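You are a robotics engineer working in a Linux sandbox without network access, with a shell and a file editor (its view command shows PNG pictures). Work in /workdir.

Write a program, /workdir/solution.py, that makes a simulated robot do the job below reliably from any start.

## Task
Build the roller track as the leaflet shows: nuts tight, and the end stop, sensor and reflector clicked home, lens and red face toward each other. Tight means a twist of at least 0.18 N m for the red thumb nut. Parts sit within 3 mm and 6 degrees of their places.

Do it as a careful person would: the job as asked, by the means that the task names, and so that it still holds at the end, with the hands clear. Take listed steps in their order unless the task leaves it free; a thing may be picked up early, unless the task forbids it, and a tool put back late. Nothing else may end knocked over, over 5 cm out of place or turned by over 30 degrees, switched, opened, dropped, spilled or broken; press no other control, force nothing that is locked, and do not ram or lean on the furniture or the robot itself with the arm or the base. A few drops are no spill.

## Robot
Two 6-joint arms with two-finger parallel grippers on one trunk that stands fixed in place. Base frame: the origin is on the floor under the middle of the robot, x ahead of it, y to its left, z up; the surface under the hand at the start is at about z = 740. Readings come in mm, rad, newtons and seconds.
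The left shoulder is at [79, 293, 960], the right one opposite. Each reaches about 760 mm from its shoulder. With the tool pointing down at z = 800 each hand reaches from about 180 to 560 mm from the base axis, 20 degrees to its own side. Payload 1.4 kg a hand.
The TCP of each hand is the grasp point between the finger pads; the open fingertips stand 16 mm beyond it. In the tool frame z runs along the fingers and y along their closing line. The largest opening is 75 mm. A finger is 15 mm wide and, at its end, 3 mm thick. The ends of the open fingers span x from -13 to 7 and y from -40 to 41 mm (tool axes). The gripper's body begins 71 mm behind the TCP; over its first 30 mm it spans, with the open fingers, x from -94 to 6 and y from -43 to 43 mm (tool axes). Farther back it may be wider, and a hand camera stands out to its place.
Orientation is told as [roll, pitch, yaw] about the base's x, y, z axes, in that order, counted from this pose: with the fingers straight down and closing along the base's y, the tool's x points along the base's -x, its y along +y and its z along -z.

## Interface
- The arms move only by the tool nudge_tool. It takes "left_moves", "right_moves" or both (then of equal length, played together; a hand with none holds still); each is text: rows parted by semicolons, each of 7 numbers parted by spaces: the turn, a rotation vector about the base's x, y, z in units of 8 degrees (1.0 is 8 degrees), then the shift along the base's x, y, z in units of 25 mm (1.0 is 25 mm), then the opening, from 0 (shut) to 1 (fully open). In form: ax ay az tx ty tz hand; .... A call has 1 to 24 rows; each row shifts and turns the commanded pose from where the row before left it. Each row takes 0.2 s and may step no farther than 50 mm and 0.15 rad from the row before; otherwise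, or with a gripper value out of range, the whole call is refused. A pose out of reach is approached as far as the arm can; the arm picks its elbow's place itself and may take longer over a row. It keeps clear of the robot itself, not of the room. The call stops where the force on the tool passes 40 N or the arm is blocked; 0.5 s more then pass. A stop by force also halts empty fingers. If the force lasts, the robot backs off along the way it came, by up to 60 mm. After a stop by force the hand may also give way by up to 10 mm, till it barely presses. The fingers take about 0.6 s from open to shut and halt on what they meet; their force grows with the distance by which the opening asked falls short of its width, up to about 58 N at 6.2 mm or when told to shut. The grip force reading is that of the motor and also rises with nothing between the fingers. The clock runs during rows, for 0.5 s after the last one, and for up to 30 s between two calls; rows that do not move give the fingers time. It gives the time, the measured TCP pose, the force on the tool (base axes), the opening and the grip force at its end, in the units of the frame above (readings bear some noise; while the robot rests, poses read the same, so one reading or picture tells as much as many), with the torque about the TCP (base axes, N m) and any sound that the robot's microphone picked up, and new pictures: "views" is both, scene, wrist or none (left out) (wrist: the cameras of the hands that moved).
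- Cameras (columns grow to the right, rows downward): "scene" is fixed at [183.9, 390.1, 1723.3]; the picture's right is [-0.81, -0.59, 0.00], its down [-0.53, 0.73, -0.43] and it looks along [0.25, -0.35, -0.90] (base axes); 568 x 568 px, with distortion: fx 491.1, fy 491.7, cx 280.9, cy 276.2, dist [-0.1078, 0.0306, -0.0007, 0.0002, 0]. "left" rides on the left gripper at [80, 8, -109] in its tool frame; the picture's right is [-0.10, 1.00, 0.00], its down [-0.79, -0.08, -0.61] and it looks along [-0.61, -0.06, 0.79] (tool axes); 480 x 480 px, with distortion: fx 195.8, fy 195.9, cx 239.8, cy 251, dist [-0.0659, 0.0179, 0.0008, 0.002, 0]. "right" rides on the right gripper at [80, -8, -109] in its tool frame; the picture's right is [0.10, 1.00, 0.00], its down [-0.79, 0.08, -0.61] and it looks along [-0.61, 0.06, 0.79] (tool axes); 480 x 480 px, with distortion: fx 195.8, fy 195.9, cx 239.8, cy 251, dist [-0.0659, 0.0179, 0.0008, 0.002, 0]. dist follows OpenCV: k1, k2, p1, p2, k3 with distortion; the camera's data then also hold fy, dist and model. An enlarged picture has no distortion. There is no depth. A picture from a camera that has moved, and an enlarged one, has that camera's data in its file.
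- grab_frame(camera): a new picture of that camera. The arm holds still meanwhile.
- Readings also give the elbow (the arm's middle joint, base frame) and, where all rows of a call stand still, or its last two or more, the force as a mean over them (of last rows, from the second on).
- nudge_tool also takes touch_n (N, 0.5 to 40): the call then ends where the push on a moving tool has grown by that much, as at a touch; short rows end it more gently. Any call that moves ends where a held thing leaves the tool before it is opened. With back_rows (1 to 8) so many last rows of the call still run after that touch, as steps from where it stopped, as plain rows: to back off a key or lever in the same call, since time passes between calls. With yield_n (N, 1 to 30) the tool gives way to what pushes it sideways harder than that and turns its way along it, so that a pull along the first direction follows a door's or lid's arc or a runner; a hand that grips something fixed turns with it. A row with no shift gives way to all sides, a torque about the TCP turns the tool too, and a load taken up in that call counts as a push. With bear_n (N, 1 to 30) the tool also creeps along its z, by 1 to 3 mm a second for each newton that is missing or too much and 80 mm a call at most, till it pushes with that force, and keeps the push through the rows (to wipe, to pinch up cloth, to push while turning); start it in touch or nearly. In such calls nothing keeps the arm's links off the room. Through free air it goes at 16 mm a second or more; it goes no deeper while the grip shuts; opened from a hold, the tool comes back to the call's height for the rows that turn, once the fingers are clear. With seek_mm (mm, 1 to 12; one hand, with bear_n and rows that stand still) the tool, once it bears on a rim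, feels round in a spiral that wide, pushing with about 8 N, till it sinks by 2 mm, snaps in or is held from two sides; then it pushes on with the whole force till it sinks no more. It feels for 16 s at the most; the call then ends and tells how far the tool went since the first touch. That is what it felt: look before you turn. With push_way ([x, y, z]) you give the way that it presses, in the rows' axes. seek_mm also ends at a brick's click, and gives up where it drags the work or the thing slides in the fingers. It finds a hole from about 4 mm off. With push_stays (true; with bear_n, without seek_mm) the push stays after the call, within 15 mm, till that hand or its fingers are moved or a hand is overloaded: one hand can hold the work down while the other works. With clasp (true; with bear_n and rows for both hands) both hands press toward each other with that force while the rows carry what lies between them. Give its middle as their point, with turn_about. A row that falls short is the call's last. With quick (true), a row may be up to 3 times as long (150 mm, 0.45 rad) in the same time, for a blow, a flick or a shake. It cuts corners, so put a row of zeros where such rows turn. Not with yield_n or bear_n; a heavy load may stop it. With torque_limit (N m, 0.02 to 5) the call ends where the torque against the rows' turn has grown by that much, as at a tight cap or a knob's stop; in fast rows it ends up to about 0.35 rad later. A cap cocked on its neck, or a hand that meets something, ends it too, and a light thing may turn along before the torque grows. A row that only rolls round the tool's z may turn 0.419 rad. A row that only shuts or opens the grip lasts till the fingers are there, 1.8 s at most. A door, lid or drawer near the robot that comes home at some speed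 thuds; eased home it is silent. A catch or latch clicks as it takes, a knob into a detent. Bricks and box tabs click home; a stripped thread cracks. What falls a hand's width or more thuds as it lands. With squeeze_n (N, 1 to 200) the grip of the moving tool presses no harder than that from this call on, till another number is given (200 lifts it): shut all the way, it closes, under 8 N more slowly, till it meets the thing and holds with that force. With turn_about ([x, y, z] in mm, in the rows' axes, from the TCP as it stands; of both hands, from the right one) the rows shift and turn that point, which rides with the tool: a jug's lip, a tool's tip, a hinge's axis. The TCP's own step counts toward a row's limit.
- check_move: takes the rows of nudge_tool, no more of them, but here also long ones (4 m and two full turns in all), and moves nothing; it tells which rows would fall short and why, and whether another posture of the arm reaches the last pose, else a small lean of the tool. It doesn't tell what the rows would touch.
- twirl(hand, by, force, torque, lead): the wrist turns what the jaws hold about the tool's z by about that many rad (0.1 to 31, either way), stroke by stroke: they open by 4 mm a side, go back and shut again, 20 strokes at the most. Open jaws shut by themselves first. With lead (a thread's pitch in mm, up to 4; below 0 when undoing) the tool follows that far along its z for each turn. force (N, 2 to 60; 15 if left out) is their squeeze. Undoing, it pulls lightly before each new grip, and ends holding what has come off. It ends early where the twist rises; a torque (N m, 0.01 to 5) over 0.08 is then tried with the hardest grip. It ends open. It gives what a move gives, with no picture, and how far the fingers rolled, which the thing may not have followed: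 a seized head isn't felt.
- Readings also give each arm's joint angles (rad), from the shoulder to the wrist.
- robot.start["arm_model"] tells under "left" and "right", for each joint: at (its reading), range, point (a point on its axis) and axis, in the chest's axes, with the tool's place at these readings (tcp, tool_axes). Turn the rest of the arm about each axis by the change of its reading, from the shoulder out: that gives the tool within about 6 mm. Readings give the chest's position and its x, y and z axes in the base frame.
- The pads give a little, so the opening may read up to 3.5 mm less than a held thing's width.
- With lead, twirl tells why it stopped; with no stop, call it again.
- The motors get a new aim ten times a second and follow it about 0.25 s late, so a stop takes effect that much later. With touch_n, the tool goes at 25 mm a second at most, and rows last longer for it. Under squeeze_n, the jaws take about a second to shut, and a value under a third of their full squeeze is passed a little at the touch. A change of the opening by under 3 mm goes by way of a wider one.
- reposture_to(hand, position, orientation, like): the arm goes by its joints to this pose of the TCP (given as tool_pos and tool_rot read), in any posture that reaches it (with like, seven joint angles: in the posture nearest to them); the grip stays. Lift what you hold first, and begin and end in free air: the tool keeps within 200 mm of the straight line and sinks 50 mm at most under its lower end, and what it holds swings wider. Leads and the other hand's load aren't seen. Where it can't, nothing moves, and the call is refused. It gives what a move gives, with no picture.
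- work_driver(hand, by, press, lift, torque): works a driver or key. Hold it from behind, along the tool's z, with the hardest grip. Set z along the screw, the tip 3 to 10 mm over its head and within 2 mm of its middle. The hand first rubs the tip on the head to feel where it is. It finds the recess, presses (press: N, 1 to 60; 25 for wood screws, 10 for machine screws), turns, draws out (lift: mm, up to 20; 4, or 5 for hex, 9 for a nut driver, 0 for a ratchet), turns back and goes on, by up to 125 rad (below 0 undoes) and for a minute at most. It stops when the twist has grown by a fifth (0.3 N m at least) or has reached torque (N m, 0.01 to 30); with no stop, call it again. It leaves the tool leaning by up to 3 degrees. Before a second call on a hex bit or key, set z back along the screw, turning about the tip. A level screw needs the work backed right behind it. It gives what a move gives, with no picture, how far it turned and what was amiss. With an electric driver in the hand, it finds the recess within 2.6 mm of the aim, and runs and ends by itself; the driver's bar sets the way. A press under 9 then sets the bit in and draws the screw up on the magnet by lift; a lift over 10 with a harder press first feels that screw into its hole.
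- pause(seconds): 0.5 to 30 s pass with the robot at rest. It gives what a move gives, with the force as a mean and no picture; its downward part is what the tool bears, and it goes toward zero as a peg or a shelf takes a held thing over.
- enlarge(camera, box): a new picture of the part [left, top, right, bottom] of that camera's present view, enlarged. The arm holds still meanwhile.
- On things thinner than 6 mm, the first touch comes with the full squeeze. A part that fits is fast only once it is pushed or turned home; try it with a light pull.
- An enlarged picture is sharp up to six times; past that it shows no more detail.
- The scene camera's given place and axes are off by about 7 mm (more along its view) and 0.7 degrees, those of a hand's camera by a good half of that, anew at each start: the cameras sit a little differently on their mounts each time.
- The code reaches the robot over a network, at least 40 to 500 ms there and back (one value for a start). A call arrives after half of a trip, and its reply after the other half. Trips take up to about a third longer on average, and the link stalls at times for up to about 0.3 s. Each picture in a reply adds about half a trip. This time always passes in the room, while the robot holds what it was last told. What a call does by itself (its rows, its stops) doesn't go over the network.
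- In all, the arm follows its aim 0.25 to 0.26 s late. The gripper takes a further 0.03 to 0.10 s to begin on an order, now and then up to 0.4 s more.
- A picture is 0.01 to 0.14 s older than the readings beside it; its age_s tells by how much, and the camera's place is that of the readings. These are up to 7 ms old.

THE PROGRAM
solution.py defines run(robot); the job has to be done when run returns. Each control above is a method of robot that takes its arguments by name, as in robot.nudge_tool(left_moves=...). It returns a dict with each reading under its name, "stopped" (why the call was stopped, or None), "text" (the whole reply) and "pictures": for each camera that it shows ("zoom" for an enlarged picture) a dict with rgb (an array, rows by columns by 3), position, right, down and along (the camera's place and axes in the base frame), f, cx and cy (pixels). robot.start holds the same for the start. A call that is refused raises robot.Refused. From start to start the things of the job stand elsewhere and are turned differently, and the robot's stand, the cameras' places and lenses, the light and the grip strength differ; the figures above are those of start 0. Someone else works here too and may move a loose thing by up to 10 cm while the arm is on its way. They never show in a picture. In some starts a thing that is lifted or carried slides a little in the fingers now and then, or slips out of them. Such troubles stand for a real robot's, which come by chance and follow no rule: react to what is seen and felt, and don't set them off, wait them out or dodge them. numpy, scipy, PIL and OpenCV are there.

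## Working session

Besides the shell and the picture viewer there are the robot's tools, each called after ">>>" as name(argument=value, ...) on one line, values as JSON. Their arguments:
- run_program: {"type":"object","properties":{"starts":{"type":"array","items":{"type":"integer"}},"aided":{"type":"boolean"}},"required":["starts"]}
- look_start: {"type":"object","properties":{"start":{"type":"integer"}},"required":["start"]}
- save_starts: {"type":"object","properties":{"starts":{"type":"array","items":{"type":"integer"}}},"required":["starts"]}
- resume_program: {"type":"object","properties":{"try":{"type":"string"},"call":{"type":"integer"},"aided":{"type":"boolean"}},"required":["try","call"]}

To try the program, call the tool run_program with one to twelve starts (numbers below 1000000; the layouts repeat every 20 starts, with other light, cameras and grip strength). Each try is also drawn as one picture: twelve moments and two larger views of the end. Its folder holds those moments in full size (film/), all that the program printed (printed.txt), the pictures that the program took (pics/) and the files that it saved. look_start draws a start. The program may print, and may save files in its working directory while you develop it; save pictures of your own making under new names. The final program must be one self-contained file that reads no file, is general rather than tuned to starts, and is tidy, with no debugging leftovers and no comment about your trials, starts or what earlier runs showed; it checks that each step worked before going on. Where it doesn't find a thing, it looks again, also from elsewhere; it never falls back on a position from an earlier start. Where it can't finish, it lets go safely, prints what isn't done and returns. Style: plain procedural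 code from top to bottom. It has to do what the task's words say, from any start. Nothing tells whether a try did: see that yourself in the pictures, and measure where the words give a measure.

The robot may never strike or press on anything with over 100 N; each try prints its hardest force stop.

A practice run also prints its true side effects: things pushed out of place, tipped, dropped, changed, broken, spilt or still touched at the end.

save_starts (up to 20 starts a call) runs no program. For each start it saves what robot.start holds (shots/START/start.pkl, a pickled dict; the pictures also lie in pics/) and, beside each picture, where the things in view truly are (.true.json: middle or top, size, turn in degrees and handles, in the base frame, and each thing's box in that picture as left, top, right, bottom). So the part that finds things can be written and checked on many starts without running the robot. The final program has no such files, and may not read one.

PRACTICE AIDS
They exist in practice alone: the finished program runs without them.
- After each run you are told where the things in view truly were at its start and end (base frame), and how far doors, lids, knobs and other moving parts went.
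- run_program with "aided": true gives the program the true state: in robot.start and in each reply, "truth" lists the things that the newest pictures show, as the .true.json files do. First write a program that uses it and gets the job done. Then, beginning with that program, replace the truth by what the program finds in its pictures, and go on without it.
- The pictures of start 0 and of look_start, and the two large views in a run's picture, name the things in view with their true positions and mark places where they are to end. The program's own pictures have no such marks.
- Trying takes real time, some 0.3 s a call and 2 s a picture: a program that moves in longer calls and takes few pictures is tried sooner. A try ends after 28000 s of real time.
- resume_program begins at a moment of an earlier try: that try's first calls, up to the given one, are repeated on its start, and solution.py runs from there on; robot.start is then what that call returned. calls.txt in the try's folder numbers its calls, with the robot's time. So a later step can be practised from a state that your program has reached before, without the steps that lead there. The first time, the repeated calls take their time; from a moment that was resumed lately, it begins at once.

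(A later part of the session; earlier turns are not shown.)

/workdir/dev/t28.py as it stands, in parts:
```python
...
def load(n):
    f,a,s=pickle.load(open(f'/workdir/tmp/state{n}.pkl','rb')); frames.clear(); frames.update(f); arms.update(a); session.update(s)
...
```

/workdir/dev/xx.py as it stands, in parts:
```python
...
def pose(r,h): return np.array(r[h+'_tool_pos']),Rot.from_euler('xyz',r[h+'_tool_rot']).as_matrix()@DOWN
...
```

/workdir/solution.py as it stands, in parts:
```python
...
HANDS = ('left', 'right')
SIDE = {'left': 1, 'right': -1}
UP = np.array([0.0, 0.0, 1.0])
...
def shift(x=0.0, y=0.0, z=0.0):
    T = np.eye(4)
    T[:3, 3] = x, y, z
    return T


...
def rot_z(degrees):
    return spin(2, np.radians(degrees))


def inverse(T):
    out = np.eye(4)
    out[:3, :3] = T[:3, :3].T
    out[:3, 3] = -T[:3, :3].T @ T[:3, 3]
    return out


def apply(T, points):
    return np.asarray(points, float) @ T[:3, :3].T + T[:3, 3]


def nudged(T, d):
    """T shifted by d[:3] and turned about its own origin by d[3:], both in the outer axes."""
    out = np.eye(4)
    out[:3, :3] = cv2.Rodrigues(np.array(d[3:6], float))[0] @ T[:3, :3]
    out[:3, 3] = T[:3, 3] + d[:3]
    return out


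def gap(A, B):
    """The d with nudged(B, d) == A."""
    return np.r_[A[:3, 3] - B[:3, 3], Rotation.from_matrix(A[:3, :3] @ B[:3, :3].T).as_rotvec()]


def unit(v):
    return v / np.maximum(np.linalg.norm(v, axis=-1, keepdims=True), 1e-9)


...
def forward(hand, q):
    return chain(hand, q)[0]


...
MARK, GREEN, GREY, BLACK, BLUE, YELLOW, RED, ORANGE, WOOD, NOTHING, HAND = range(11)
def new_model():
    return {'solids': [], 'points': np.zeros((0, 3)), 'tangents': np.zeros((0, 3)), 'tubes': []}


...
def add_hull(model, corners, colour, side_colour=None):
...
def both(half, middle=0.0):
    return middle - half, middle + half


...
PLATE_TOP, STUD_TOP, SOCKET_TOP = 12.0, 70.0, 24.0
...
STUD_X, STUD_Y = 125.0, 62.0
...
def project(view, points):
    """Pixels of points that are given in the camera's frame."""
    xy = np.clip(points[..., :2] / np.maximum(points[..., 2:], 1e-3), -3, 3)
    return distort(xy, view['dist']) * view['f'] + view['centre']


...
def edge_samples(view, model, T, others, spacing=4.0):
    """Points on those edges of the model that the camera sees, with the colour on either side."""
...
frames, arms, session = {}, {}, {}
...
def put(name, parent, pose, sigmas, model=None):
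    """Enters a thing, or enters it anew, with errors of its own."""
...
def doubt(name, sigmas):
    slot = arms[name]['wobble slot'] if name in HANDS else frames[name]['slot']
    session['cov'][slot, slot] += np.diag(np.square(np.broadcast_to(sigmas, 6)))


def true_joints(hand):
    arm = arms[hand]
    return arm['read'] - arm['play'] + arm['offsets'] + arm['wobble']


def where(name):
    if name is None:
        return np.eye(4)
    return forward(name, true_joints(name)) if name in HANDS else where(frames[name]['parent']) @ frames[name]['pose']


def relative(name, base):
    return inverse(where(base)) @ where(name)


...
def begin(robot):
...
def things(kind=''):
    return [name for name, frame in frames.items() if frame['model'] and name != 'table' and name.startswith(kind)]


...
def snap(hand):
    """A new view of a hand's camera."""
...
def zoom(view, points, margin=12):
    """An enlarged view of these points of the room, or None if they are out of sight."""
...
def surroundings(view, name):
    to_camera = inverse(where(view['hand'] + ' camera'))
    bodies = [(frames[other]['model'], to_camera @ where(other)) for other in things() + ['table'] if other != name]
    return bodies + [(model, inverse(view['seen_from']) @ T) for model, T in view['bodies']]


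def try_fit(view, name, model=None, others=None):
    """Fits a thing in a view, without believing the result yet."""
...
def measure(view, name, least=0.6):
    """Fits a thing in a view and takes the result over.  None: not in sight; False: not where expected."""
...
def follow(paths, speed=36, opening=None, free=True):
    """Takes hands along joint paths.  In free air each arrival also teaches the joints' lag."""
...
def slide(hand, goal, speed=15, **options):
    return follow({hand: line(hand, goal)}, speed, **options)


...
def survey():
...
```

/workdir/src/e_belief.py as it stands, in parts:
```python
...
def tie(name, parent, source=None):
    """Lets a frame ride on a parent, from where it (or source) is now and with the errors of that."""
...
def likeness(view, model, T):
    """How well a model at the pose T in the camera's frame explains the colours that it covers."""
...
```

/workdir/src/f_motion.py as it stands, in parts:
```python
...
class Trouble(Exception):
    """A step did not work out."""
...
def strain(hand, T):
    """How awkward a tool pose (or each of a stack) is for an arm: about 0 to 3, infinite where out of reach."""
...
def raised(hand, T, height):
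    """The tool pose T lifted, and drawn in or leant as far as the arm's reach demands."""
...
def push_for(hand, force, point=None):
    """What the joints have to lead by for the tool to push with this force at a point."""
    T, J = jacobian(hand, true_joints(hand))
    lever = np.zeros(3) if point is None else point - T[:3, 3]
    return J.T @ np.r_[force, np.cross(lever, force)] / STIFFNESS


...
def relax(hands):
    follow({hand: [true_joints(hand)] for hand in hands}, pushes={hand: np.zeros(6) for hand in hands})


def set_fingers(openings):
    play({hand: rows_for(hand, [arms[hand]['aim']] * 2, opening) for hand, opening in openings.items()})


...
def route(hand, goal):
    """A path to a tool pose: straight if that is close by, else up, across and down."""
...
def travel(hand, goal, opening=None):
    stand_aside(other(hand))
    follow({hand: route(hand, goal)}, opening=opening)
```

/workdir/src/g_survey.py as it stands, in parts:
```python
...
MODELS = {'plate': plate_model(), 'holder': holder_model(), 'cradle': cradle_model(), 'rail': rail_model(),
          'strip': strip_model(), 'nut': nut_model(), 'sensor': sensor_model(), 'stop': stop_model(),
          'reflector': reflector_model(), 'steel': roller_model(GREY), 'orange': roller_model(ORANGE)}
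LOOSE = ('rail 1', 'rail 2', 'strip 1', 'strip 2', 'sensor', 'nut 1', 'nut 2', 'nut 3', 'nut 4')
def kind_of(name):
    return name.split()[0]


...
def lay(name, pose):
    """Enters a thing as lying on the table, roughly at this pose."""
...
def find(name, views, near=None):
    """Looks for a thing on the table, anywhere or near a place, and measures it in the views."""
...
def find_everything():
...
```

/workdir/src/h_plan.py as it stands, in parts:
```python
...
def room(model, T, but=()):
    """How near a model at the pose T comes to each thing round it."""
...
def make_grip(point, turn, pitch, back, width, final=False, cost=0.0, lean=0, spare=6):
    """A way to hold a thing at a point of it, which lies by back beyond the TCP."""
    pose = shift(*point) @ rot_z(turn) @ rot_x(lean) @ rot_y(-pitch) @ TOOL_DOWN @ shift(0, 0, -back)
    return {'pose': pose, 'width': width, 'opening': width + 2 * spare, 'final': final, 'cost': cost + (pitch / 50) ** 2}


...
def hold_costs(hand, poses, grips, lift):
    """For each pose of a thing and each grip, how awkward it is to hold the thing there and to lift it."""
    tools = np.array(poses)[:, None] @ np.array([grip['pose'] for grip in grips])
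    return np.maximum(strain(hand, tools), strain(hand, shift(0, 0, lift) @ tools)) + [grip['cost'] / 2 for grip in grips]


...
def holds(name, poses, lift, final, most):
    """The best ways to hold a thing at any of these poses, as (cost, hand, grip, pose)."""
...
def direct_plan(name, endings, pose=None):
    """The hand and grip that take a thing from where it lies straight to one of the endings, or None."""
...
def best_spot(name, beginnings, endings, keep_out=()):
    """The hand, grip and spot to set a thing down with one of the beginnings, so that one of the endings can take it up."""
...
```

```bash
cd /workdir && cat > src/i_handle.py <<'EOF'
# ---------------------------------------------------------------- taking up and setting down

def look(hand, names, focus=()):
    """Measures things with a hand's camera, also enlarged round each group of points in focus.

    Returns the view and, for each thing, whether it is as expected (None if out of sight)."""
    view = snap(hand)
    views = [view] + [zoom(view, None, points) for points in focus]
    seen = {}
    for name in names:
        results = [measure(each, name) for each in views]
        seen[name] = True if True in results else False if False in results else None
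    return view, seen


def points_near(name, place, radius):
    points = apply(where(name), frames[name]['model']['points'])
    distance = np.linalg.norm(points - place, axis=1)
    return points[distance < max(radius, distance.min() + 10)]


def face_forward(hand, name):
    """Finds which way the sensor's lens or the reflector's red face looks."""
    view = zoom(snap(hand), name, frames[name]['model']['points'])
    start, parent, scores = frames[name]['pose'], frames[name]['parent'], {}
    for turn in range(0, 360, 30) if view else ():
        put(name, parent, start @ rot_z(turn), (2, 2, 1, 0.01, 0.01, 0.15))
        fit = try_fit(view, name)
        scores[turn] = likeness(view, frames[name]['model'], fit['pose']) + 0.2 * fit['share']
    note('facing', name, scores)
    put(name, parent, start @ rot_z(max(scores, key=scores.get, default=0)), (2, 2, 1, 0.01, 0.01, 0.15))
    if not measure(view, name):
        raise Trouble(f'the {name} cannot be made out')


def find_again(hand, name):
    """Looks for a thing that is not where it was: from here, from higher up, then over the whole table."""
    last = where(name) if name in things() else frames[name]['pose']
    views = [snap(hand)]
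    follow({hand: line(hand, where(hand), raised(hand, where(hand), 70))})
    views.append(snap(hand))
    if not (find(name, views, last) or find(name, survey([hand])) or find(name, survey())):
        raise Trouble(f'the {name} is lost')


def fingertips(T):
    return apply(T, [(x, 0, 16) for x in (-5.3, 5.7)])


def take_up(hand, name, grip):
    """Takes a thing up and measures how it sits in the fingers."""
    def goal(height):
        return shift(0, 0, height) @ where(name) @ grip['pose']

    def check():
        if not look(hand, [name], [points_near(name, goal(0)[:3, 3], 35)])[1][name]:
            find_again(hand, name)
            raise Trouble(f'the {name} had moved')

    over = apply(where(name), frames[name]['model']['points'])[:, 2].max() + 4 - fingertips(goal(0))[:, 2].min()
    leeway = (grip['opening'] - grip['width']) / 2
    travel(hand, raised(hand, goal(0), over + 35), grip['opening'])
    check()
    for _ in range(5):
        slide(hand, goal(over))
        check()
        miss = inverse(goal(over)) @ where(hand)
        note('miss', name, gap(miss, np.eye(4)))
        if abs(miss[1, 3]) < leeway / 3 and np.linalg.norm(miss[:3, 3]) < 2:
            break
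    for _ in range(3):
        slide(hand, goal(0), 8)
        check()
        miss = inverse(goal(0)) @ where(hand)
        note('miss', name, gap(miss, np.eye(4)))
        if np.linalg.norm(miss[:3, 3]) < 1.2:
            break
    set_fingers({hand: 0})
    note('width', name, arms[hand]['width'])
    tie(name, hand)
    arms[hand]['holds'] = name
    lean = abs(grip['pose'][2, 1])
    doubt(name, (1, 1.5, 1, 0.03 + lean, 0.03, 0.03))
    slide(hand, raised(hand, where(hand), 25), 8)
    look_at_held(hand)


def look_at_held(hand, others=(), focus=()):
    """Measures the held thing, which may have slid, and other things with it."""
    name = arms[hand]['holds']
    for wide in (0.15, 2, 6):
        doubt(name, wide * np.array([1, 0.3, 1, 0.005, 0.03, 0.005]))
        seen = look(hand, [name, *others], focus or [points_near(name, where(hand)[:3, 3], 35)])[1]
        if seen[name]:
            note('held', name, relative(name, hand))
            return seen
    raise Trouble(f'the {name} is not in the fingers')


def tool_for(hand, pose, height=0):
    """The tool's pose that has the held thing so high over this pose."""
    return shift(0, 0, height) @ pose @ inverse(relative(arms[hand]['holds'], hand))


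def let_go(hand, parent, spare=5):
    name = arms[hand]['holds']
    set_fingers({hand: arms[hand]['width'] + 2 * spare})
    tie(name, parent)
    arms[hand]['holds'] = None
    doubt(name, (1, 1, 1, 0.01, 0.01, 0.01))
    relax([hand])
    slide(hand, raised(hand, where(hand), 45), 10)


def set_down(hand, pose):
    name = arms[hand]['holds']
    travel(hand, raised(hand, tool_for(hand, pose), 40))
    look_at_held(hand, ['plate'])
    slide(hand, tool_for(hand, pose, 4))
    slide(hand, tool_for(hand, pose), 4, force=-2 * UP)
    note('landed', name, gap(where(name), pose))
    let_go(hand, 'table')
    lay(name, inverse(where('table')) @ pose)
    if not look(hand, [name], [points_near(name, pose[:3, 3], 35)])[1][name]:
        find_again(hand, name)


EOF
cat > src/j_steps.py <<'EOF'
# ---------------------------------------------------------------- the leaflet's steps

STUDS = [(x, y) for y in (STUD_Y, -STUD_Y) for x in both(STUD_X)]
TWIRL_REACH = 475.0


def reach_to(point):
    return min(np.hypot(point[0] - 60, point[1] - y) for y in both(300))


def plate_goal():
    """The nearest place of the plate where a hand can turn a nut on each stud."""
    for pull in range(0, 260, 5):
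        goal = shift(-pull, 0, 0) @ where('plate')
        if max(reach_to(apply(goal, (*stud, 0))) for stud in STUDS) < TWIRL_REACH:
            break
    return goal


def draw_plate(goal):
    """Draws the plate over the table by its two near studs."""
    start, grips = where('plate'), {}
    for hand in HANDS:
        options = [make_grip((-SIDE[hand] * STUD_X, -STUD_Y, 48), 90, pitch, 6, 6, spare=10) for pitch in range(10, 50, 5)]
        grips[hand] = options[hold_costs(hand, [start, goal], options, 40).sum(0).argmin()]['pose']
    for height in (70, 35, 0):
        follow({hand: route(hand, shift(0, 0, height) @ where('plate') @ grips[hand]) for hand in HANDS}, 36 if height > 50 else 12, 26)
        for hand in HANDS:
            if not look(hand, ['plate'])[1]['plate']:
                raise Trouble('the plate is not where it was')
    set_fingers({hand: 0 for hand in HANDS})
    pushes = {hand: push_for(hand, 5 * unit(goal[:3, 3] - start[:3, 3])) for hand in HANDS}
    for _ in range(12):
        now = where('plate')
        left = gap(goal, now)
        note('plate', left)
        if np.linalg.norm(left[:2]) < 4:
            break
        aim = nudged(now, left * min(1, 40 / np.linalg.norm(left[:2])))
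        held = {hand: relative(hand, 'plate') for hand in HANDS}
        paths = {hand: line(hand, where(hand), aim @ inverse(now) @ where(hand)) for hand in HANDS}
        follow(paths, 6, pushes=pushes)
        pushes = {hand: pushes[hand] + 0.8 * (paths[hand][-1] - true_joints(hand)) for hand in HANDS}
        moved = np.mean([where(hand)[:3, 3] - (now @ held[hand])[:3, 3] for hand in HANDS], axis=0)
        lay('plate', inverse(where('table')) @ shift(*moved[:2]) @ now)
        for hand in HANDS:
            look(hand, ['plate'])
    relax(HANDS)
    set_fingers({hand: 26 for hand in HANDS})
    relax(HANDS)
    follow({hand: line(hand, where(hand), raised(hand, where(hand), 70)) for hand in HANDS}, 12)
    lay('plate', frames['plate']['pose'])
    for hand in HANDS:
        look(hand, ['plate'])


def park(name, endings, keep_out=()):
    beginnings = holds(name, [where(name)], 20, False, 8)
    plan = beginnings and best_spot(name, beginnings, endings, keep_out)
    if not plan:
        raise Trouble(f'no way to fetch the {name}')
    hand, grip, spot = plan
    take_up(hand, name, grip)
    set_down(hand, spot)


def clear_way(model, T, but):
    for name, distance in room(model, T, but).items():
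        if name in LOOSE and distance < 15:
            park(name, [(0, hand, grip, None) for hand in HANDS for grip in GRIPS[kind_of(name)] if grip['final']], [(model, T)])


def bring_plate():
    goal = plate_goal()
    swept = new_model()
    corners = [(x, y, z) for x in both(170) for y in both(108) for z in (0, 100)]
    add_hull(swept, np.vstack([apply(T, corners) for T in (where('plate'), goal)]), GREY)
    swept['points'] = np.vstack([apply(T, MODELS['plate']['points']) for T in (where('plate'), goal)])
    clear_way(swept, np.eye(4), ['plate'])
    draw_plate(goal)


def fetch(name, places, lift):
    """Takes a thing up so that it can go to one of its places on the plate; returns the hand and that place."""
    for _ in range(4):
        endings = holds(name, [where('plate') @ place for place in places], lift, True, 30)
        plan = direct_plan(name, endings)
        if plan:
            hand, grip = plan
            take_up(hand, name, grip)
            return hand, min(places, key=lambda place: strain(hand, tool_for(hand, where('plate') @ place)))
        park(name, endings)
    raise Trouble(f'the {name} does not come within reach')


def misses(name, place, points):
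    """How far points of a thing are from where they belong, in the plate's axes."""
    return apply(relative(name, 'plate'), points) - apply(place, points)


def line_up(hand, place, points, heights, tolerance):
    """Lowers the held thing in steps to just over its place, till the points are over theirs."""
    name = arms[hand]['holds']
    for k in range(len(heights) + 5):
        height = heights[min(k, len(heights) - 1)]
        goal = tool_for(hand, where('plate') @ place, height)
        if k:
            slide(hand, goal)
        else:
            travel(hand, goal)
        ahead = apply(where(name), points)
        ahead = ahead[np.linalg.norm(ahead - where(hand + ' camera')[:3, 3], axis=1).argmin()]
        look_at_held(hand, ['plate'], [ahead + 20 * np.vstack([np.eye(3), -np.eye(3), -2 * UP])])
        miss = misses(name, place, points)
        note('line', name, height, miss)
        if k >= len(heights) - 1 and np.linalg.norm(miss[:, :2], axis=1).max() < tolerance:
            return


def fit_bar(name, y, z):
    """Slides a rail or strip down over two studs."""
    holes = [(x, 0, 0) for x in both(STUD_X)]
    entry = STUD_TOP - z
    hand, place = fetch(name, [shift(0, y, z) @ rot_z(turn) for turn in (0, 180)], entry + 8)
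    checkpoint(name + ' held')
    for _ in range(4):
        line_up(hand, place, holes, (entry + 22, entry + 10, entry + 3), 0.45)
        slide(hand, tool_for(hand, where('plate') @ place, entry - 7), 4, force=-2 * UP)
        look_at_held(hand, ['plate'])
        miss = misses(name, place, holes)
        note('line', name, -1, miss)
        if miss[:, 2].max() < entry - 3:
            break
    for height in ((entry - 7) / 2, 0):
        slide(hand, tool_for(hand, where('plate') @ place, height), 6, force=-4 * UP)
        look_at_held(hand, ['plate'])
        note('line', name, -2, misses(name, place, holes))
    let_go(hand, 'plate')
    look(hand, [name, 'plate'])
    note('line', name, -3, misses(name, place, holes))


def nearest(kind):
    """The loose thing of a kind that is easiest to reach."""
    return min((name for name in things(kind) if name not in session['fitted']), key=lambda name: reach_to(where(name)[:3, 3]))


EOF
cat > src/z_dev.py <<'EOF'
import pickle, time, traceback, os
np.set_printoptions(precision=2, suppress=True, linewidth=200)
DEV = {'calls': 0, 'log': [], 'time': 0, 'pics': 0, 'last': None, 'out': None}
def say(*a):
    line = f"{DEV['calls']:4d} {DEV['time']:6.1f} " + ' '.join(str(x) for x in a)
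    if DEV['out']: DEV['out'].write(line + '\n'); DEV['out'].flush()
def dev_overlay(view, name, fit):
    if DEV['last'] is None or DEV['last'][0] is not view:
        dev_flush()
        DEV['last'] = [view, cv2.resize(view['rgb'].astype(np.uint8)[..., ::-1], (720, 720), interpolation=cv2.INTER_CUBIC), DEV['pics']]
        DEV['pics'] += 1
    im, k = DEV['last'][1], 720 / view['size'][0]
    if name in frames and frames[name]['model']:
        pts = edge_samples(view, frames[name]['model'], fit['pose'], surroundings(view, name), 6)[0]
        for x, y in np.round((project(view, apply(fit['pose'], pts)) + .5) * k - .5).astype(int):
            if 0 <= x < 720 and 0 <= y < 720: im[y:y + 2, x:x + 2] = (0, 255, 0) if fit['share'] >= 0.6 else (255, 0, 255)
    return DEV['last'][2]
def dev_flush():
    if DEV['last'] is not None:
        os.makedirs('ov', exist_ok=True); cv2.imwrite(f"ov/{DEV['last'][2]:04d}.jpg", DEV['last'][1], [cv2.IMWRITE_JPEG_QUALITY, 85])
def note(kind, *a):
    if not DEV['out'] or kind == 'map': return
    if kind == 'fit':
        view, name, fit = a
        if 'fitted' in session:
            say('  fit', name, 'ov%d' % dev_overlay(view, name, fit), 'share %.2f n %d surprise %.1f' % (fit['share'], fit['count'], fit['surprise']))
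    elif kind == 'reply':
        if a[0]['stopped']: say('STOPPED', a[0]['stopped'])
    elif kind == 'arrive':
        hand, before, goal, pushes = a; arm = arms[hand]
        DEV['log'].append((DEV['calls'], hand, before, goal, true_joints(hand), arm['aim'].copy(), arm['read'].copy(), arm['way'].copy(), bool(pushes)))
        say('  arrive', hand[0], 'push' if pushes else 'free', 'move', np.round(gap(forward(hand, goal), forward(hand, before))[:3]), 'off', gap(where(hand), forward(hand, goal))[:3], 'dq', np.round(1000 * (true_joints(hand) - goal)).astype(int), 'F', arm['force'])
    elif kind == 'held': say(kind, a[0], a[1][:3, 3], np.round(Rotation.from_matrix(a[1][:3, :3]).as_euler('xyz', degrees=True), 1))
    elif kind == 'candidate': say(kind, a[0], '%.2f' % a[1], a[2][:2, 3], np.array(a[3]))
    else: say(kind, *[np.round(x, 2).tolist() if isinstance(x, np.ndarray) else x for x in a])
def checkpoint(label):
    if DEV['out']:
        say('CHECKPOINT', label); os.makedirs('ck', exist_ok=True)
        slim = {k: {**f, 'model': (f['model'] if k == 'table' else bool(f['model']))} for k, f in frames.items()}
        pickle.dump((slim, arms, {k: v for k, v in session.items() if k != 'robot'}, DEV['calls']), open(f"ck/{DEV['calls']}.pkl", 'wb'))
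def dev_load(path):
    f, a, s, calls = pickle.load(open(path, 'rb'))
    frames.clear(); frames.update({k: {**v, 'model': v['model'] if k == 'table' else MODELS[kind_of(k)] if v['model'] else None} for k, v in f.items()})
    arms.update(a); session.update(s); DEV['calls'] = calls
class Counted:
    def __init__(s, robot): s.robot, s.start = robot, robot.start
    def __getattr__(s, k):
        def f(**kw):
            r = getattr(s.robot, k)(**kw); DEV['calls'] += 1; DEV['time'] = r.get('time_s', DEV['time'])
            if k not in ('nudge_tool', 'grab_frame', 'enlarge'): say('CALL', k, kw, '->', r['stopped'], '|', r['text'][:300].replace('\n', ' / '))
            return r
        return f
def dev_run(robot, main, resume=None):
    DEV['out'] = open('log.txt', 'w'); t = time.time()
    robot = Counted(robot)
    try:
        if resume:
            dev_load(resume); session['robot'] = robot
        main(robot)
    except Exception:
        say(traceback.format_exc()); print(traceback.format_exc()[-700:])
    dev_flush(); pickle.dump(DEV['log'], open('arrive.pkl', 'wb')); print('real %.0f s' % (time.time() - t))
EOF
cat > dev/s2.py <<'EOF'
def main(robot):
    begin(robot); find_everything(); session['fitted'] = []
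    checkpoint('surveyed')
    bring_plate()
    checkpoint('plate')
    for y in (STUD_Y, -STUD_Y):
        name = nearest('rail'); fit_bar(name, y, PLATE_TOP); session['fitted'].append(name)
        checkpoint(name)
def run(robot): dev_run(robot, main)
EOF
cat src/[a-z]_*.py dev/s2.py > solution.py && python3 -m pyflakes solution.py 2>&1 | head
```

```text
python3.13: No module named pyflakes
```

>>> run_program(starts=[0,12])

```text
start 0: the program ran to its end; ended at 420 s after 336 calls; force stops 1, the hardest at 40 N; side effects: track rail2 is still touched; picture: runs/013_start0/film.png
truly, at the start (base frame, mm): notched rail middle [576.0, 264.0, 757.0], turned 90.0 degrees; guide strip middle [585.0, -435.0, 746.0], turned -91.0 degrees; notched rail middle [690.0, 228.0, 757.0], turned -92.0 degrees; guide strip middle [633.0, -439.0, 746.0], turned -85.0 degrees; steel roller middle [447.0, 334.0, 760.0], turned -87.0 degrees; steel roller middle [443.0, 406.0, 760.0], turned -87.0 degrees; steel roller middle [453.0, 191.0, 760.0], turned -87.0 degrees; steel roller middle [448.0, 298.0, 760.0], turned -87.0 degrees; orange roller middle [451.0, 227.0, 760.0], turned -87.0 degrees; steel roller middle [450.0, 263.0, 760.0], turned -87.0 degrees; orange roller middle [445.0, 370.0, 760.0], turned -87.0 degrees; red thumb nut middle [714.0, -304.0, 747.0], turned -17.0 degrees; red thumb nut middle [729.0, -128.0, 747.0], turned 149.0 degrees; red thumb nut middle [324.0, -303.0, 747.0], turned 20.0 degrees; red thumb nut middle [429.0, -575.0, 747.0], turned -2.0 degrees; end stop middle [428.0, -454.0, 776.0], turned -89.0 degrees
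truly, at the end (base frame, mm): notched rail middle [483.0, -62.0, 768.0], turned -90.0 degrees; guide strip middle [585.0, -435.0, 746.0], turned -91.0 degrees; notched rail middle [300.0, 441.0, 936.0], turned -69.0 degrees; guide strip middle [633.0, -439.0, 746.0], turned -85.0 degrees; steel roller middle [447.0, 334.0, 760.0], turned -87.0 degrees; steel roller middle [443.0, 406.0, 760.0], turned -87.0 degrees; steel roller middle [453.0, 191.0, 760.0], turned -87.0 degrees; steel roller middle [448.0, 298.0, 760.0], turned -87.0 degrees; orange roller middle [451.0, 227.0, 760.0], turned -87.0 degrees; steel roller middle [450.0, 263.0, 760.0], turned -87.0 degrees; orange roller middle [445.0, 370.0, 760.0], turned -87.0 degrees; red thumb nut middle [714.0, -304.0, 747.0], turned -17.0 degrees; red thumb nut middle [729.0, -128.0, 747.0], turned 149.0 degrees; red thumb nut middle [324.0, -303.0, 747.0], turned 20.0 degrees; yellow sensor middle [509.0, -354.0, 779.0], turned -158.0 degrees; red reflector middle [425.0, -319.0, 786.0], turned -89.0 degrees
^^^^^^^^^^^^^^^^
  File "solution.py", line 1660, in fit_bar
    hand, place = fetch(name, [shift(0, y, z) @ rot_z(turn) for turn in (0, 180)], entry + 8)
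                  ~~~~~^^^^^^^^^^^^^^^^^^^^^^^^^^^^^^^^^^^^^^^^^^^^^^^^^^^^^^^^^^^^^^^^^^^^^^
  File "solution.py", line 1628, in fetch
    park(name, endings)
    ~~~~^^^^^^^^^^^^^^^
  File "solution.py", line 1600, in park
    set_down(hand, spot)
    ~~~~~~~~^^^^^^^^^^^^
  File "solution.py", line 1527, in set_down
    look_at_held(hand, ['plate'])
    ~~~~~~~~~~~~^^^^^^^^^^^^^^^^^
  File "solution.py", line 1506, in look_at_held
    raise Trouble(f'the {name} is not in the fingers')
<run_path>.Trouble: the rail 2 is not in the fingers

real 680 s

start 12: the program ran to its end; ended at 207 s after 126 calls; force stops 0; side effects: none; picture: runs/013_start12/film.png
truly, at the start (base frame, mm): notched rail middle [695.0, 317.0, 757.0], turned -84.0 degrees; guide strip middle [686.0, -400.0, 746.0], turned -96.0 degrees; notched rail middle [567.0, 362.0, 757.0], turned -67.0 degrees; guide strip middle [532.0, -354.0, 746.0], turned 90.0 degrees; steel roller middle [409.0, 347.0, 760.0], turned -86.0 degrees; steel roller middle [404.0, 419.0, 760.0], turned -86.0 degrees; steel roller middle [418.0, 204.0, 760.0], turned -86.0 degrees; steel roller middle [411.0, 311.0, 760.0], turned -86.0 degrees; orange roller middle [416.0, 240.0, 760.0], turned -86.0 degrees; steel roller middle [414.0, 276.0, 760.0], turned -86.0 degrees; orange roller middle [406.0, 383.0, 760.0], turned -86.0 degrees; red thumb nut middle [609.0, -364.0, 747.0], turned -118.0 degrees; red thumb nut middle [348.0, -204.0, 747.0], turned 105.0 degrees; red thumb nut middle [335.0, -493.0, 747.0], turned 119.0 degrees; red thumb nut middle [343.0, -371.0, 747.0], turned 56.0 degrees; end stop middle [437.0, -405.0, 776.0], turned -92.0 degrees
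truly, at the end (base frame, mm): notched rail middle [695.0, 317.0, 757.0], turned -84.0 degrees; guide strip middle [686.0, -400.0, 746.0], turned -96.0 degrees; notched rail middle [567.0, 362.0, 757.0], turned -67.0 degrees; guide strip middle [537.0, -382.0, 746.0], turned -91.0 degrees; steel roller middle [409.0, 347.0, 760.0], turned -86.0 degrees; steel roller middle [404.0, 419.0, 760.0], turned -86.0 degrees; steel roller middle [418.0, 204.0, 760.0], turned -86.0 degrees; steel roller middle [411.0, 311.0, 760.0], turned -86.0 degrees; orange roller middle [416.0, 240.0, 760.0], turned -86.0 degrees; steel roller middle [414.0, 276.0, 760.0], turned -86.0 degrees; orange roller middle [406.0, 383.0, 760.0], turned -86.0 degrees; red thumb nut middle [609.0, -364.0, 747.0], turned -118.0 degrees; red thumb nut middle [354.0, -301.0, 747.0], turned 105.0 degrees; red thumb nut middle [335.0, -493.0, 747.0], turned 119.0 degrees; red thumb nut middle [343.0, -371.0, 747.0], turned 56.0 degrees; end stop middle [437.0, -405.0, 776.0], turned -92.0 degrees
^^^^^^^^^^^^
  File "solution.py", line 1595, in park
    plan = beginnings and best_spot(name, beginnings, endings, keep_out)
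                          ~~~~~~~~~^^^^^^^^^^^^^^^^^^^^^^^^^^^^^^^^^^^^^
  File "solution.py", line 1398, in best_spot
    totals = firsts.min(0) + seconds.min(0) + np.linalg.norm(poses[:, :3, 3] - where(name)[:3, 3], axis=1) / 400
                             ~~~~~~~~~~~^^^
    return umr_minimum(a, axis, None, out, keepdims, initial, where)
ValueError: zero-size array to reduction operation minimum which has no identity

real 295 s
```

```bash
cd /workdir && wc -l src/*.py dev/s2.py
```

```text
   87 src/a_head.py
   47 src/b_kin.py
  222 src/c_models.py
  254 src/d_vision.py
  247 src/e_belief.py
  198 src/f_motion.py
  195 src/g_survey.py
  159 src/h_plan.py
  127 src/i_handle.py
  147 src/j_steps.py
   62 src/z_dev.py
    9 dev/s2.py
 1754 total
```

```bash
cd /workdir && cat src/a_head.py src/b_kin.py src/c_models.py
```

```text
"""Builds the roller track that the leaflet shows, with two soft arms and their hand cameras.

Lengths are in mm and poses are 4 x 4 matrices in the base frame.  Parts are measured by fitting
edge models to pictures; every fit also refines a model of the arms' errors.
"""
from functools import lru_cache

import cv2
import numpy as np
from scipy.spatial import ConvexHull
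from scipy.spatial.transform import Rotation

TABLE = 740.0
HANDS = ('left', 'right')
SIDE = {'left': 1, 'right': -1}
UP = np.array([0.0, 0.0, 1.0])


# ---------------------------------------------------------------- geometry

def shift(x=0.0, y=0.0, z=0.0):
    T = np.eye(4)
    T[:3, 3] = x, y, z
    return T


def spin(axis, angle):
    T = np.eye(4)
    j, k = (axis + 1) % 3, (axis + 2) % 3
    T[j, j] = T[k, k] = np.cos(angle)
    T[k, j] = np.sin(angle)
    T[j, k] = -T[k, j]
    return T


def rot_x(degrees):
    return spin(0, np.radians(degrees))


def rot_y(degrees):
    return spin(1, np.radians(degrees))


def rot_z(degrees):
    return spin(2, np.radians(degrees))


def inverse(T):
    out = np.eye(4)
    out[:3, :3] = T[:3, :3].T
    out[:3, 3] = -T[:3, :3].T @ T[:3, 3]
    return out


def apply(T, points):
    return np.asarray(points, float) @ T[:3, :3].T + T[:3, 3]


def nudged(T, d):
    """T shifted by d[:3] and turned about its own origin by d[3:], both in the outer axes."""
    out = np.eye(4)
    out[:3, :3] = cv2.Rodrigues(np.array(d[3:6], float))[0] @ T[:3, :3]
    out[:3, 3] = T[:3, 3] + d[:3]
    return out


def gap(A, B):
    """The d with nudged(B, d) == A."""
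    return np.r_[A[:3, 3] - B[:3, 3], Rotation.from_matrix(A[:3, :3] @ B[:3, :3].T).as_rotvec()]


def unit(v):
    return v / np.maximum(np.linalg.norm(v, axis=-1, keepdims=True), 1e-9)


def yaw_of(T):
    return np.degrees(np.arctan2(T[1, 0], T[0, 0]))


def wrap(degrees, period=360.0):
    return (degrees + period / 2) % period - period / 2


def on_table(x, y, yaw=0.0):
    return shift(x, y, TABLE) @ rot_z(yaw)


# ---------------------------------------------------------------- arm kinematics

JOINT_LOW = np.array([-2.583, -1.536, 0.26, -1.536, 0.035, -2.059])
JOINT_HIGH = np.array([3.019, 2.059, 3.054, 1.536, 3.107, 2.059])
TOOL_DOWN = rot_y(180)


def chain(hand, q):
    """The tool's pose, and a point on each joint's axis with that axis."""
    s = -SIDE[hand]
    links = ((shift(60, 300 * SIDE[hand], 960), 2, s, 0), (shift(20, 0, 0), 1, 1, 0), (shift(0, 0, 264), 1, 1, 0),
             (shift(-60, 0, 245), 1, 1, 0), (shift(0, 0, 74), 0, s, np.pi / 2), (np.eye(4), 2, s, 0))
    T, points, axes = np.eye(4), [], []
    for (link, axis, sign, zero), angle in zip(links, q):
        T = T @ link @ spin(axis, sign * (angle - zero))
        points.append(T[:3, 3])
        axes.append(sign * T[:3, axis])
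    return T @ shift(44, 0, 166.3), np.array(points), np.array(axes)


def forward(hand, q):
    return chain(hand, q)[0]


def jacobian(hand, q):
    T, points, axes = chain(hand, q)
    return T, np.vstack([np.cross(axes, T[:3, 3] - points).T, axes.T])


def joints_for(hand, T):
    """Joint angles for a tool pose or a stack of them; the arm is stretched toward one out of reach."""
    s = -SIDE[hand]
    x, y, z, place = (T[..., :3, k] for k in range(4))
    wrist = place - 44 * x - 166.3 * z - (60, 300 * SIDE[hand], 960)
    heading = np.arctan2(wrist[..., 1], wrist[..., 0])
    cos, sin = np.cos(heading), np.sin(heading)
    pitch = np.arctan2(cos * z[..., 0] + sin * z[..., 1], -z[..., 2])
    yaw = np.arcsin(np.clip(cos * z[..., 1] - sin * z[..., 0], -1, 1))
    unrolled = -np.stack([np.cos(pitch) * cos, np.cos(pitch) * sin, np.sin(pitch)], -1)
    roll = np.arctan2(-(unrolled * y).sum(-1), (unrolled * x).sum(-1))
    out, up = np.hypot(wrist[..., 0], wrist[..., 1]) - 20 - 74 * np.sin(pitch), wrist[..., 2] + 74 * np.cos(pitch)
    fore, bent = np.hypot(60, 245), np.arctan2(60, 245)
    elbow = np.arccos(np.clip((out ** 2 + up ** 2 - 264 ** 2 - fore ** 2) / (2 * 264 * fore), -1, 1))
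    shoulder = np.arctan2(out, up) - np.arctan2(fore * np.sin(elbow), 264 + fore * np.cos(elbow))
    return np.stack([s * heading, shoulder, elbow + bent, np.pi - pitch - shoulder - elbow - bent, np.pi / 2 - s * yaw, s * roll], -1)


# ---------------------------------------------------------------- models of the things

MARK, GREEN, GREY, BLACK, BLUE, YELLOW, RED, ORANGE, WOOD, NOTHING, HAND = range(11)


def new_model():
    return {'solids': [], 'points': np.zeros((0, 3)), 'tangents': np.zeros((0, 3)), 'tubes': [], 'colours': set()}


def add_line(model, a, b, margin=0.7):
    a, b = np.array(a, float), np.array(b, float)
    length = np.linalg.norm(b - a)
    along = np.linspace(margin, length - margin, max(int(length - 2 * margin) + 1, 1))
    model['points'] = np.vstack([model['points'], a + along[:, None] * (b - a) / length])
    model['tangents'] = np.vstack([model['tangents'], np.tile((b - a) / length, (len(along), 1))])


def add_ring(model, centre, axis, radius):
    u = unit(np.cross(axis, [0.3, 0.5, 0.8]))
    v = np.cross(axis, u)
    angle = np.linspace(0, 2 * np.pi, int(max(24, 6 * radius)), endpoint=False)[:, None]
    model['points'] = np.vstack([model['points'], centre + radius * (np.cos(angle) * u + np.sin(angle) * v)])
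    model['tangents'] = np.vstack([model['tangents'], np.cos(angle) * v - np.sin(angle) * u])


def add_hull(model, corners, colour, side_colour=None):
    corners = np.array(corners, float)
    planes = np.unique(np.round(ConvexHull(corners).equations, 5), axis=0)
    colours = np.where(np.abs(planes[:, 2]) < 0.5, side_colour or colour, colour)
    centre = corners.mean(0)
    model['colours'].add(colour)
    model['solids'].append({'planes': planes, 'colours': colours, 'centre': centre, 'corners': corners,
                            'reach': np.linalg.norm(corners - centre, axis=1).max()})


def add_box(model, xs, ys, zs, colour, edges='all', side_colour=None):
    add_hull(model, [(x, y, z) for x in xs for y in ys for z in zs], colour, side_colour)
    ring = [(xs[0], ys[0]), (xs[1], ys[0]), (xs[1], ys[1]), (xs[0], ys[1])]
    for a, b in zip(ring, ring[1:] + ring[:1]):
        if edges:
            add_line(model, (*a, zs[1]), (*b, zs[1]))
        if edges == 'all':
            add_line(model, (*a, zs[0]), (*b, zs[0]))
            add_line(model, (*a, zs[0]), (*a, zs[1]))


def add_tube(model, a, b, radius, colour, rings=(0, 1), sides=True):
    a, b = np.array(a, float), np.array(b, float)
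    axis, half = unit(b - a), np.linalg.norm(b - a) / 2
    model['colours'].add(colour)
    model['solids'].append({'axis': axis, 'half': half, 'radius': radius, 'colour': colour, 'centre': (a + b) / 2,
                            'reach': np.hypot(half, radius)})
    for end in rings:
        add_ring(model, (a, b)[end], axis, radius)
    if sides:
        model['tubes'].append((a, b, radius))


def both(half, middle=0.0):
    return middle - half, middle + half


def add_hole(model, x, z, radius):
    add_tube(model, (x, 0, z - 1), (x, 0, z + 0.05), radius, MARK, rings=(1,), sides=False)


# In the plate's frame x runs toward the end stop and y away from the label; z starts at the table.
PLATE_TOP, STUD_TOP, SOCKET_TOP = 12.0, 70.0, 24.0
RAIL_HEIGHT, STRIP_HEIGHT, NUT_HEIGHT = 34.0, 12.0, 15.0
STUD_X, STUD_Y = 125.0, 62.0
NOTCHES = 32.0 * np.arange(-3, 4)
CRADLE_NOTCHES = 36.0 * np.arange(-3, 4)
SOCKET_X, SOCKET_Y, SLOT_X = 64.0, 94.0, 156.0


def plate_model():
    model = new_model()
    add_box(model, both(169.4), both(107.5), (0, PLATE_TOP), GREY, edges='top', side_colour=GREEN)
    add_box(model, (-110, 10), (-100.7, -82.5), (PLATE_TOP, PLATE_TOP + 0.1), MARK, edges='top')
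    add_box(model, both(8.2, SLOT_X), both(29), (PLATE_TOP, SOCKET_TOP), BLACK)
    for side in (-1, 1):
        add_box(model, both(10.1, SOCKET_X), both(10.1, side * SOCKET_Y), (PLATE_TOP, SOCKET_TOP), BLACK)
        for x in both(STUD_X):
            add_tube(model, (x, side * STUD_Y, PLATE_TOP), (x, side * STUD_Y, STUD_TOP - 1), 2.8, GREY)
    return model


def rail_model():
    model, top = new_model(), RAIL_HEIGHT
    add_box(model, both(140), both(8), (0, 25), BLUE, edges=None)
    ends = [[(-140, 0), (-140, top)]]
    for x in NOTCHES:
        ends += [[(x - 5, top), (x - 3.1, top - 2.3), (x - 3.1, 25)], [(x + 3.1, 25), (x + 3.1, top - 2.3), (x + 5, top)]]
    ends.append([(140, top), (140, 0)])
    for start, end in zip(ends[::2], ends[1::2]):
        add_hull(model, [(x, y, z) for x, z in start + end for y in both(8)], BLUE)
    profile = sum(ends, [])
    for (x, z), (next_x, next_z) in zip(profile, profile[1:] + profile[:1]):
        add_line(model, (x, -8, z), (x, 8, z))
        for y in both(8):
            add_line(model, (x, y, z), (next_x, y, next_z))
    for x in both(STUD_X):
        add_hole(model, x, top, 3.6)
    return model


def strip_model():
    model = new_model()
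    add_box(model, both(140), both(8), (0, STRIP_HEIGHT), YELLOW)
    for x in both(STUD_X):
        add_hole(model, x, STRIP_HEIGHT, 3.7)
    return model


def roller_model(colour):
    model = new_model()
    add_tube(model, (-51.7, 0, 0), (51.7, 0, 0), 9, colour)
    for side in (-1, 1):
        add_tube(model, (side * 51.7, 0, 0), (side * 67, 0, 0), 2.5, GREY, rings=(1,))
    return model


def nut_model():
    model = new_model()
    add_tube(model, (0, 0, 4), (0, 0, NUT_HEIGHT), 12.7, RED)
    add_hole(model, 0, NUT_HEIGHT, 3.2)
    return model


def stop_model():
    model = new_model()
    add_box(model, both(25), both(4), (0, 60), BLACK)
    return model


def sensor_model():
    """The lens looks along +x, and so points the black triangle on top."""
    model = new_model()
    add_box(model, both(5.5), both(5.5), (0, 51), BLACK)
    add_box(model, (-12, 10), both(9.6), (51, 77.5), YELLOW)
    add_tube(model, (10, 0, 64), (12, 0, 64), 4.5, MARK, rings=(1,), sides=False)
    add_hull(model, [(x, y, z) for x, y in ((6, 0), (-8, -5.5), (-8, 5.5)) for z in (77, 77.6)], BLACK)
    return model


def reflector_model():
    """The red face looks along +x."""
    model = new_model()
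    add_box(model, both(5.5), both(5.5), (0, 51), BLACK)
    add_box(model, (-4.7, 5.3), both(11.4), (51, 80), BLACK)
    add_box(model, (5.3, 6), both(10.4), (52, 79.3), RED)
    return model


def cradle_model():
    model = new_model()
    add_box(model, both(128), both(62), (0, 4), WOOD, edges=None)
    cuts = np.r_[-128, np.add.outer(CRADLE_NOTCHES, both(3.6)).ravel(), 128]
    for ys in ((-62, -56), (56, 62)):
        add_box(model, both(128), ys, (4, 17.5), WOOD, edges=None)
        for xs in zip(cuts[::2], cuts[1::2]):
            add_box(model, xs, ys, (17.5, 23.3), WOOD, edges='top')
    return model


def holder_model():
    model = new_model()
    add_box(model, both(95), both(35), (0, 6), WOOD, edges='top', side_colour=GREEN)
    for xs, ys in ((both(9, 65), both(30)), (both(11, -5), both(11)), (both(11, -70), both(11))):
        add_box(model, xs, ys, (6, 14.4), WOOD, edges='top')
    return model


def table_model(outline):
    model = new_model()
    add_hull(model, [(x, y, z) for x, y in outline for z in (-30, 0)], GREEN)
    return model


@lru_cache(maxsize=32)
def finger_model(opening):
    """The true outline of both fingers, in the tool's frame."""
    model = new_model()
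    cuts = ((16, 5.7, -5.3, 0, 2.73), (0, 6.4, -19, 0, 5.03), (-12.6, 7.1, -28.9, 0.5, 6.77), (-45, 7.1, -54.4, 1.5, 20.2))
    for side in (-1, 1):
        rings = [[(x, side * (opening / 2 + y), z) for x, y in ((front, inner), (front, outer), (back, inner), (back, inner + 2))]
                 for z, front, back, inner, outer in cuts]
        for low, high in zip(rings, rings[1:]):
            add_hull(model, low + high, BLACK)
            for a, b in zip(low[:3], high):
                add_line(model, a, b, 0.27)
        for b in rings[0][1:3]:
            add_line(model, rings[0][0], b, 0.27)
    return model


@lru_cache(maxsize=32)
def gripper_model(opening):
    """All of the hand that can run into things."""
    model = new_model()
    model.update(solids=list(finger_model(opening)['solids']), points=finger_model(opening)['points'])
    for side in (-1, 1):
        add_box(model, (-72, 7), sorted((side * opening / 2, side * (opening / 2 + 20))), (-71, -45), BLACK)
    add_box(model, (-94, 7), both(46), (-101, -71), BLACK)
    add_box(model, (-80, 70), both(30), (-190, -101), BLACK)
    add_box(model, both(15, 80), both(22), both(15, -109), BLACK)
    return model


@lru_cache(maxsize=32)
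def hand_model(opening):
    """A generous outline of the hand, which tells what it hides."""
    model = new_model()
    for side in (-1, 1):
        corners = ((8, -1.5, 18.5), (8, 5, 18.5), (-8, -1.5, 18.5), (-8, 5, 18.5), (9, -1.5, -71), (9, 27, -50),
                   (9, 27, -71), (-80, -1.5, -71), (-80, 12, -71))
        add_hull(model, [(x, side * (opening / 2 + y), z) for x, y, z in corners], HAND)
    add_box(model, (-96, 10), both(56), (-105, -60), HAND, edges=None)
    add_tube(model, (-44, 0, -105), (-44, 0, -200), 36, HAND, rings=(), sides=False)
    return model
```

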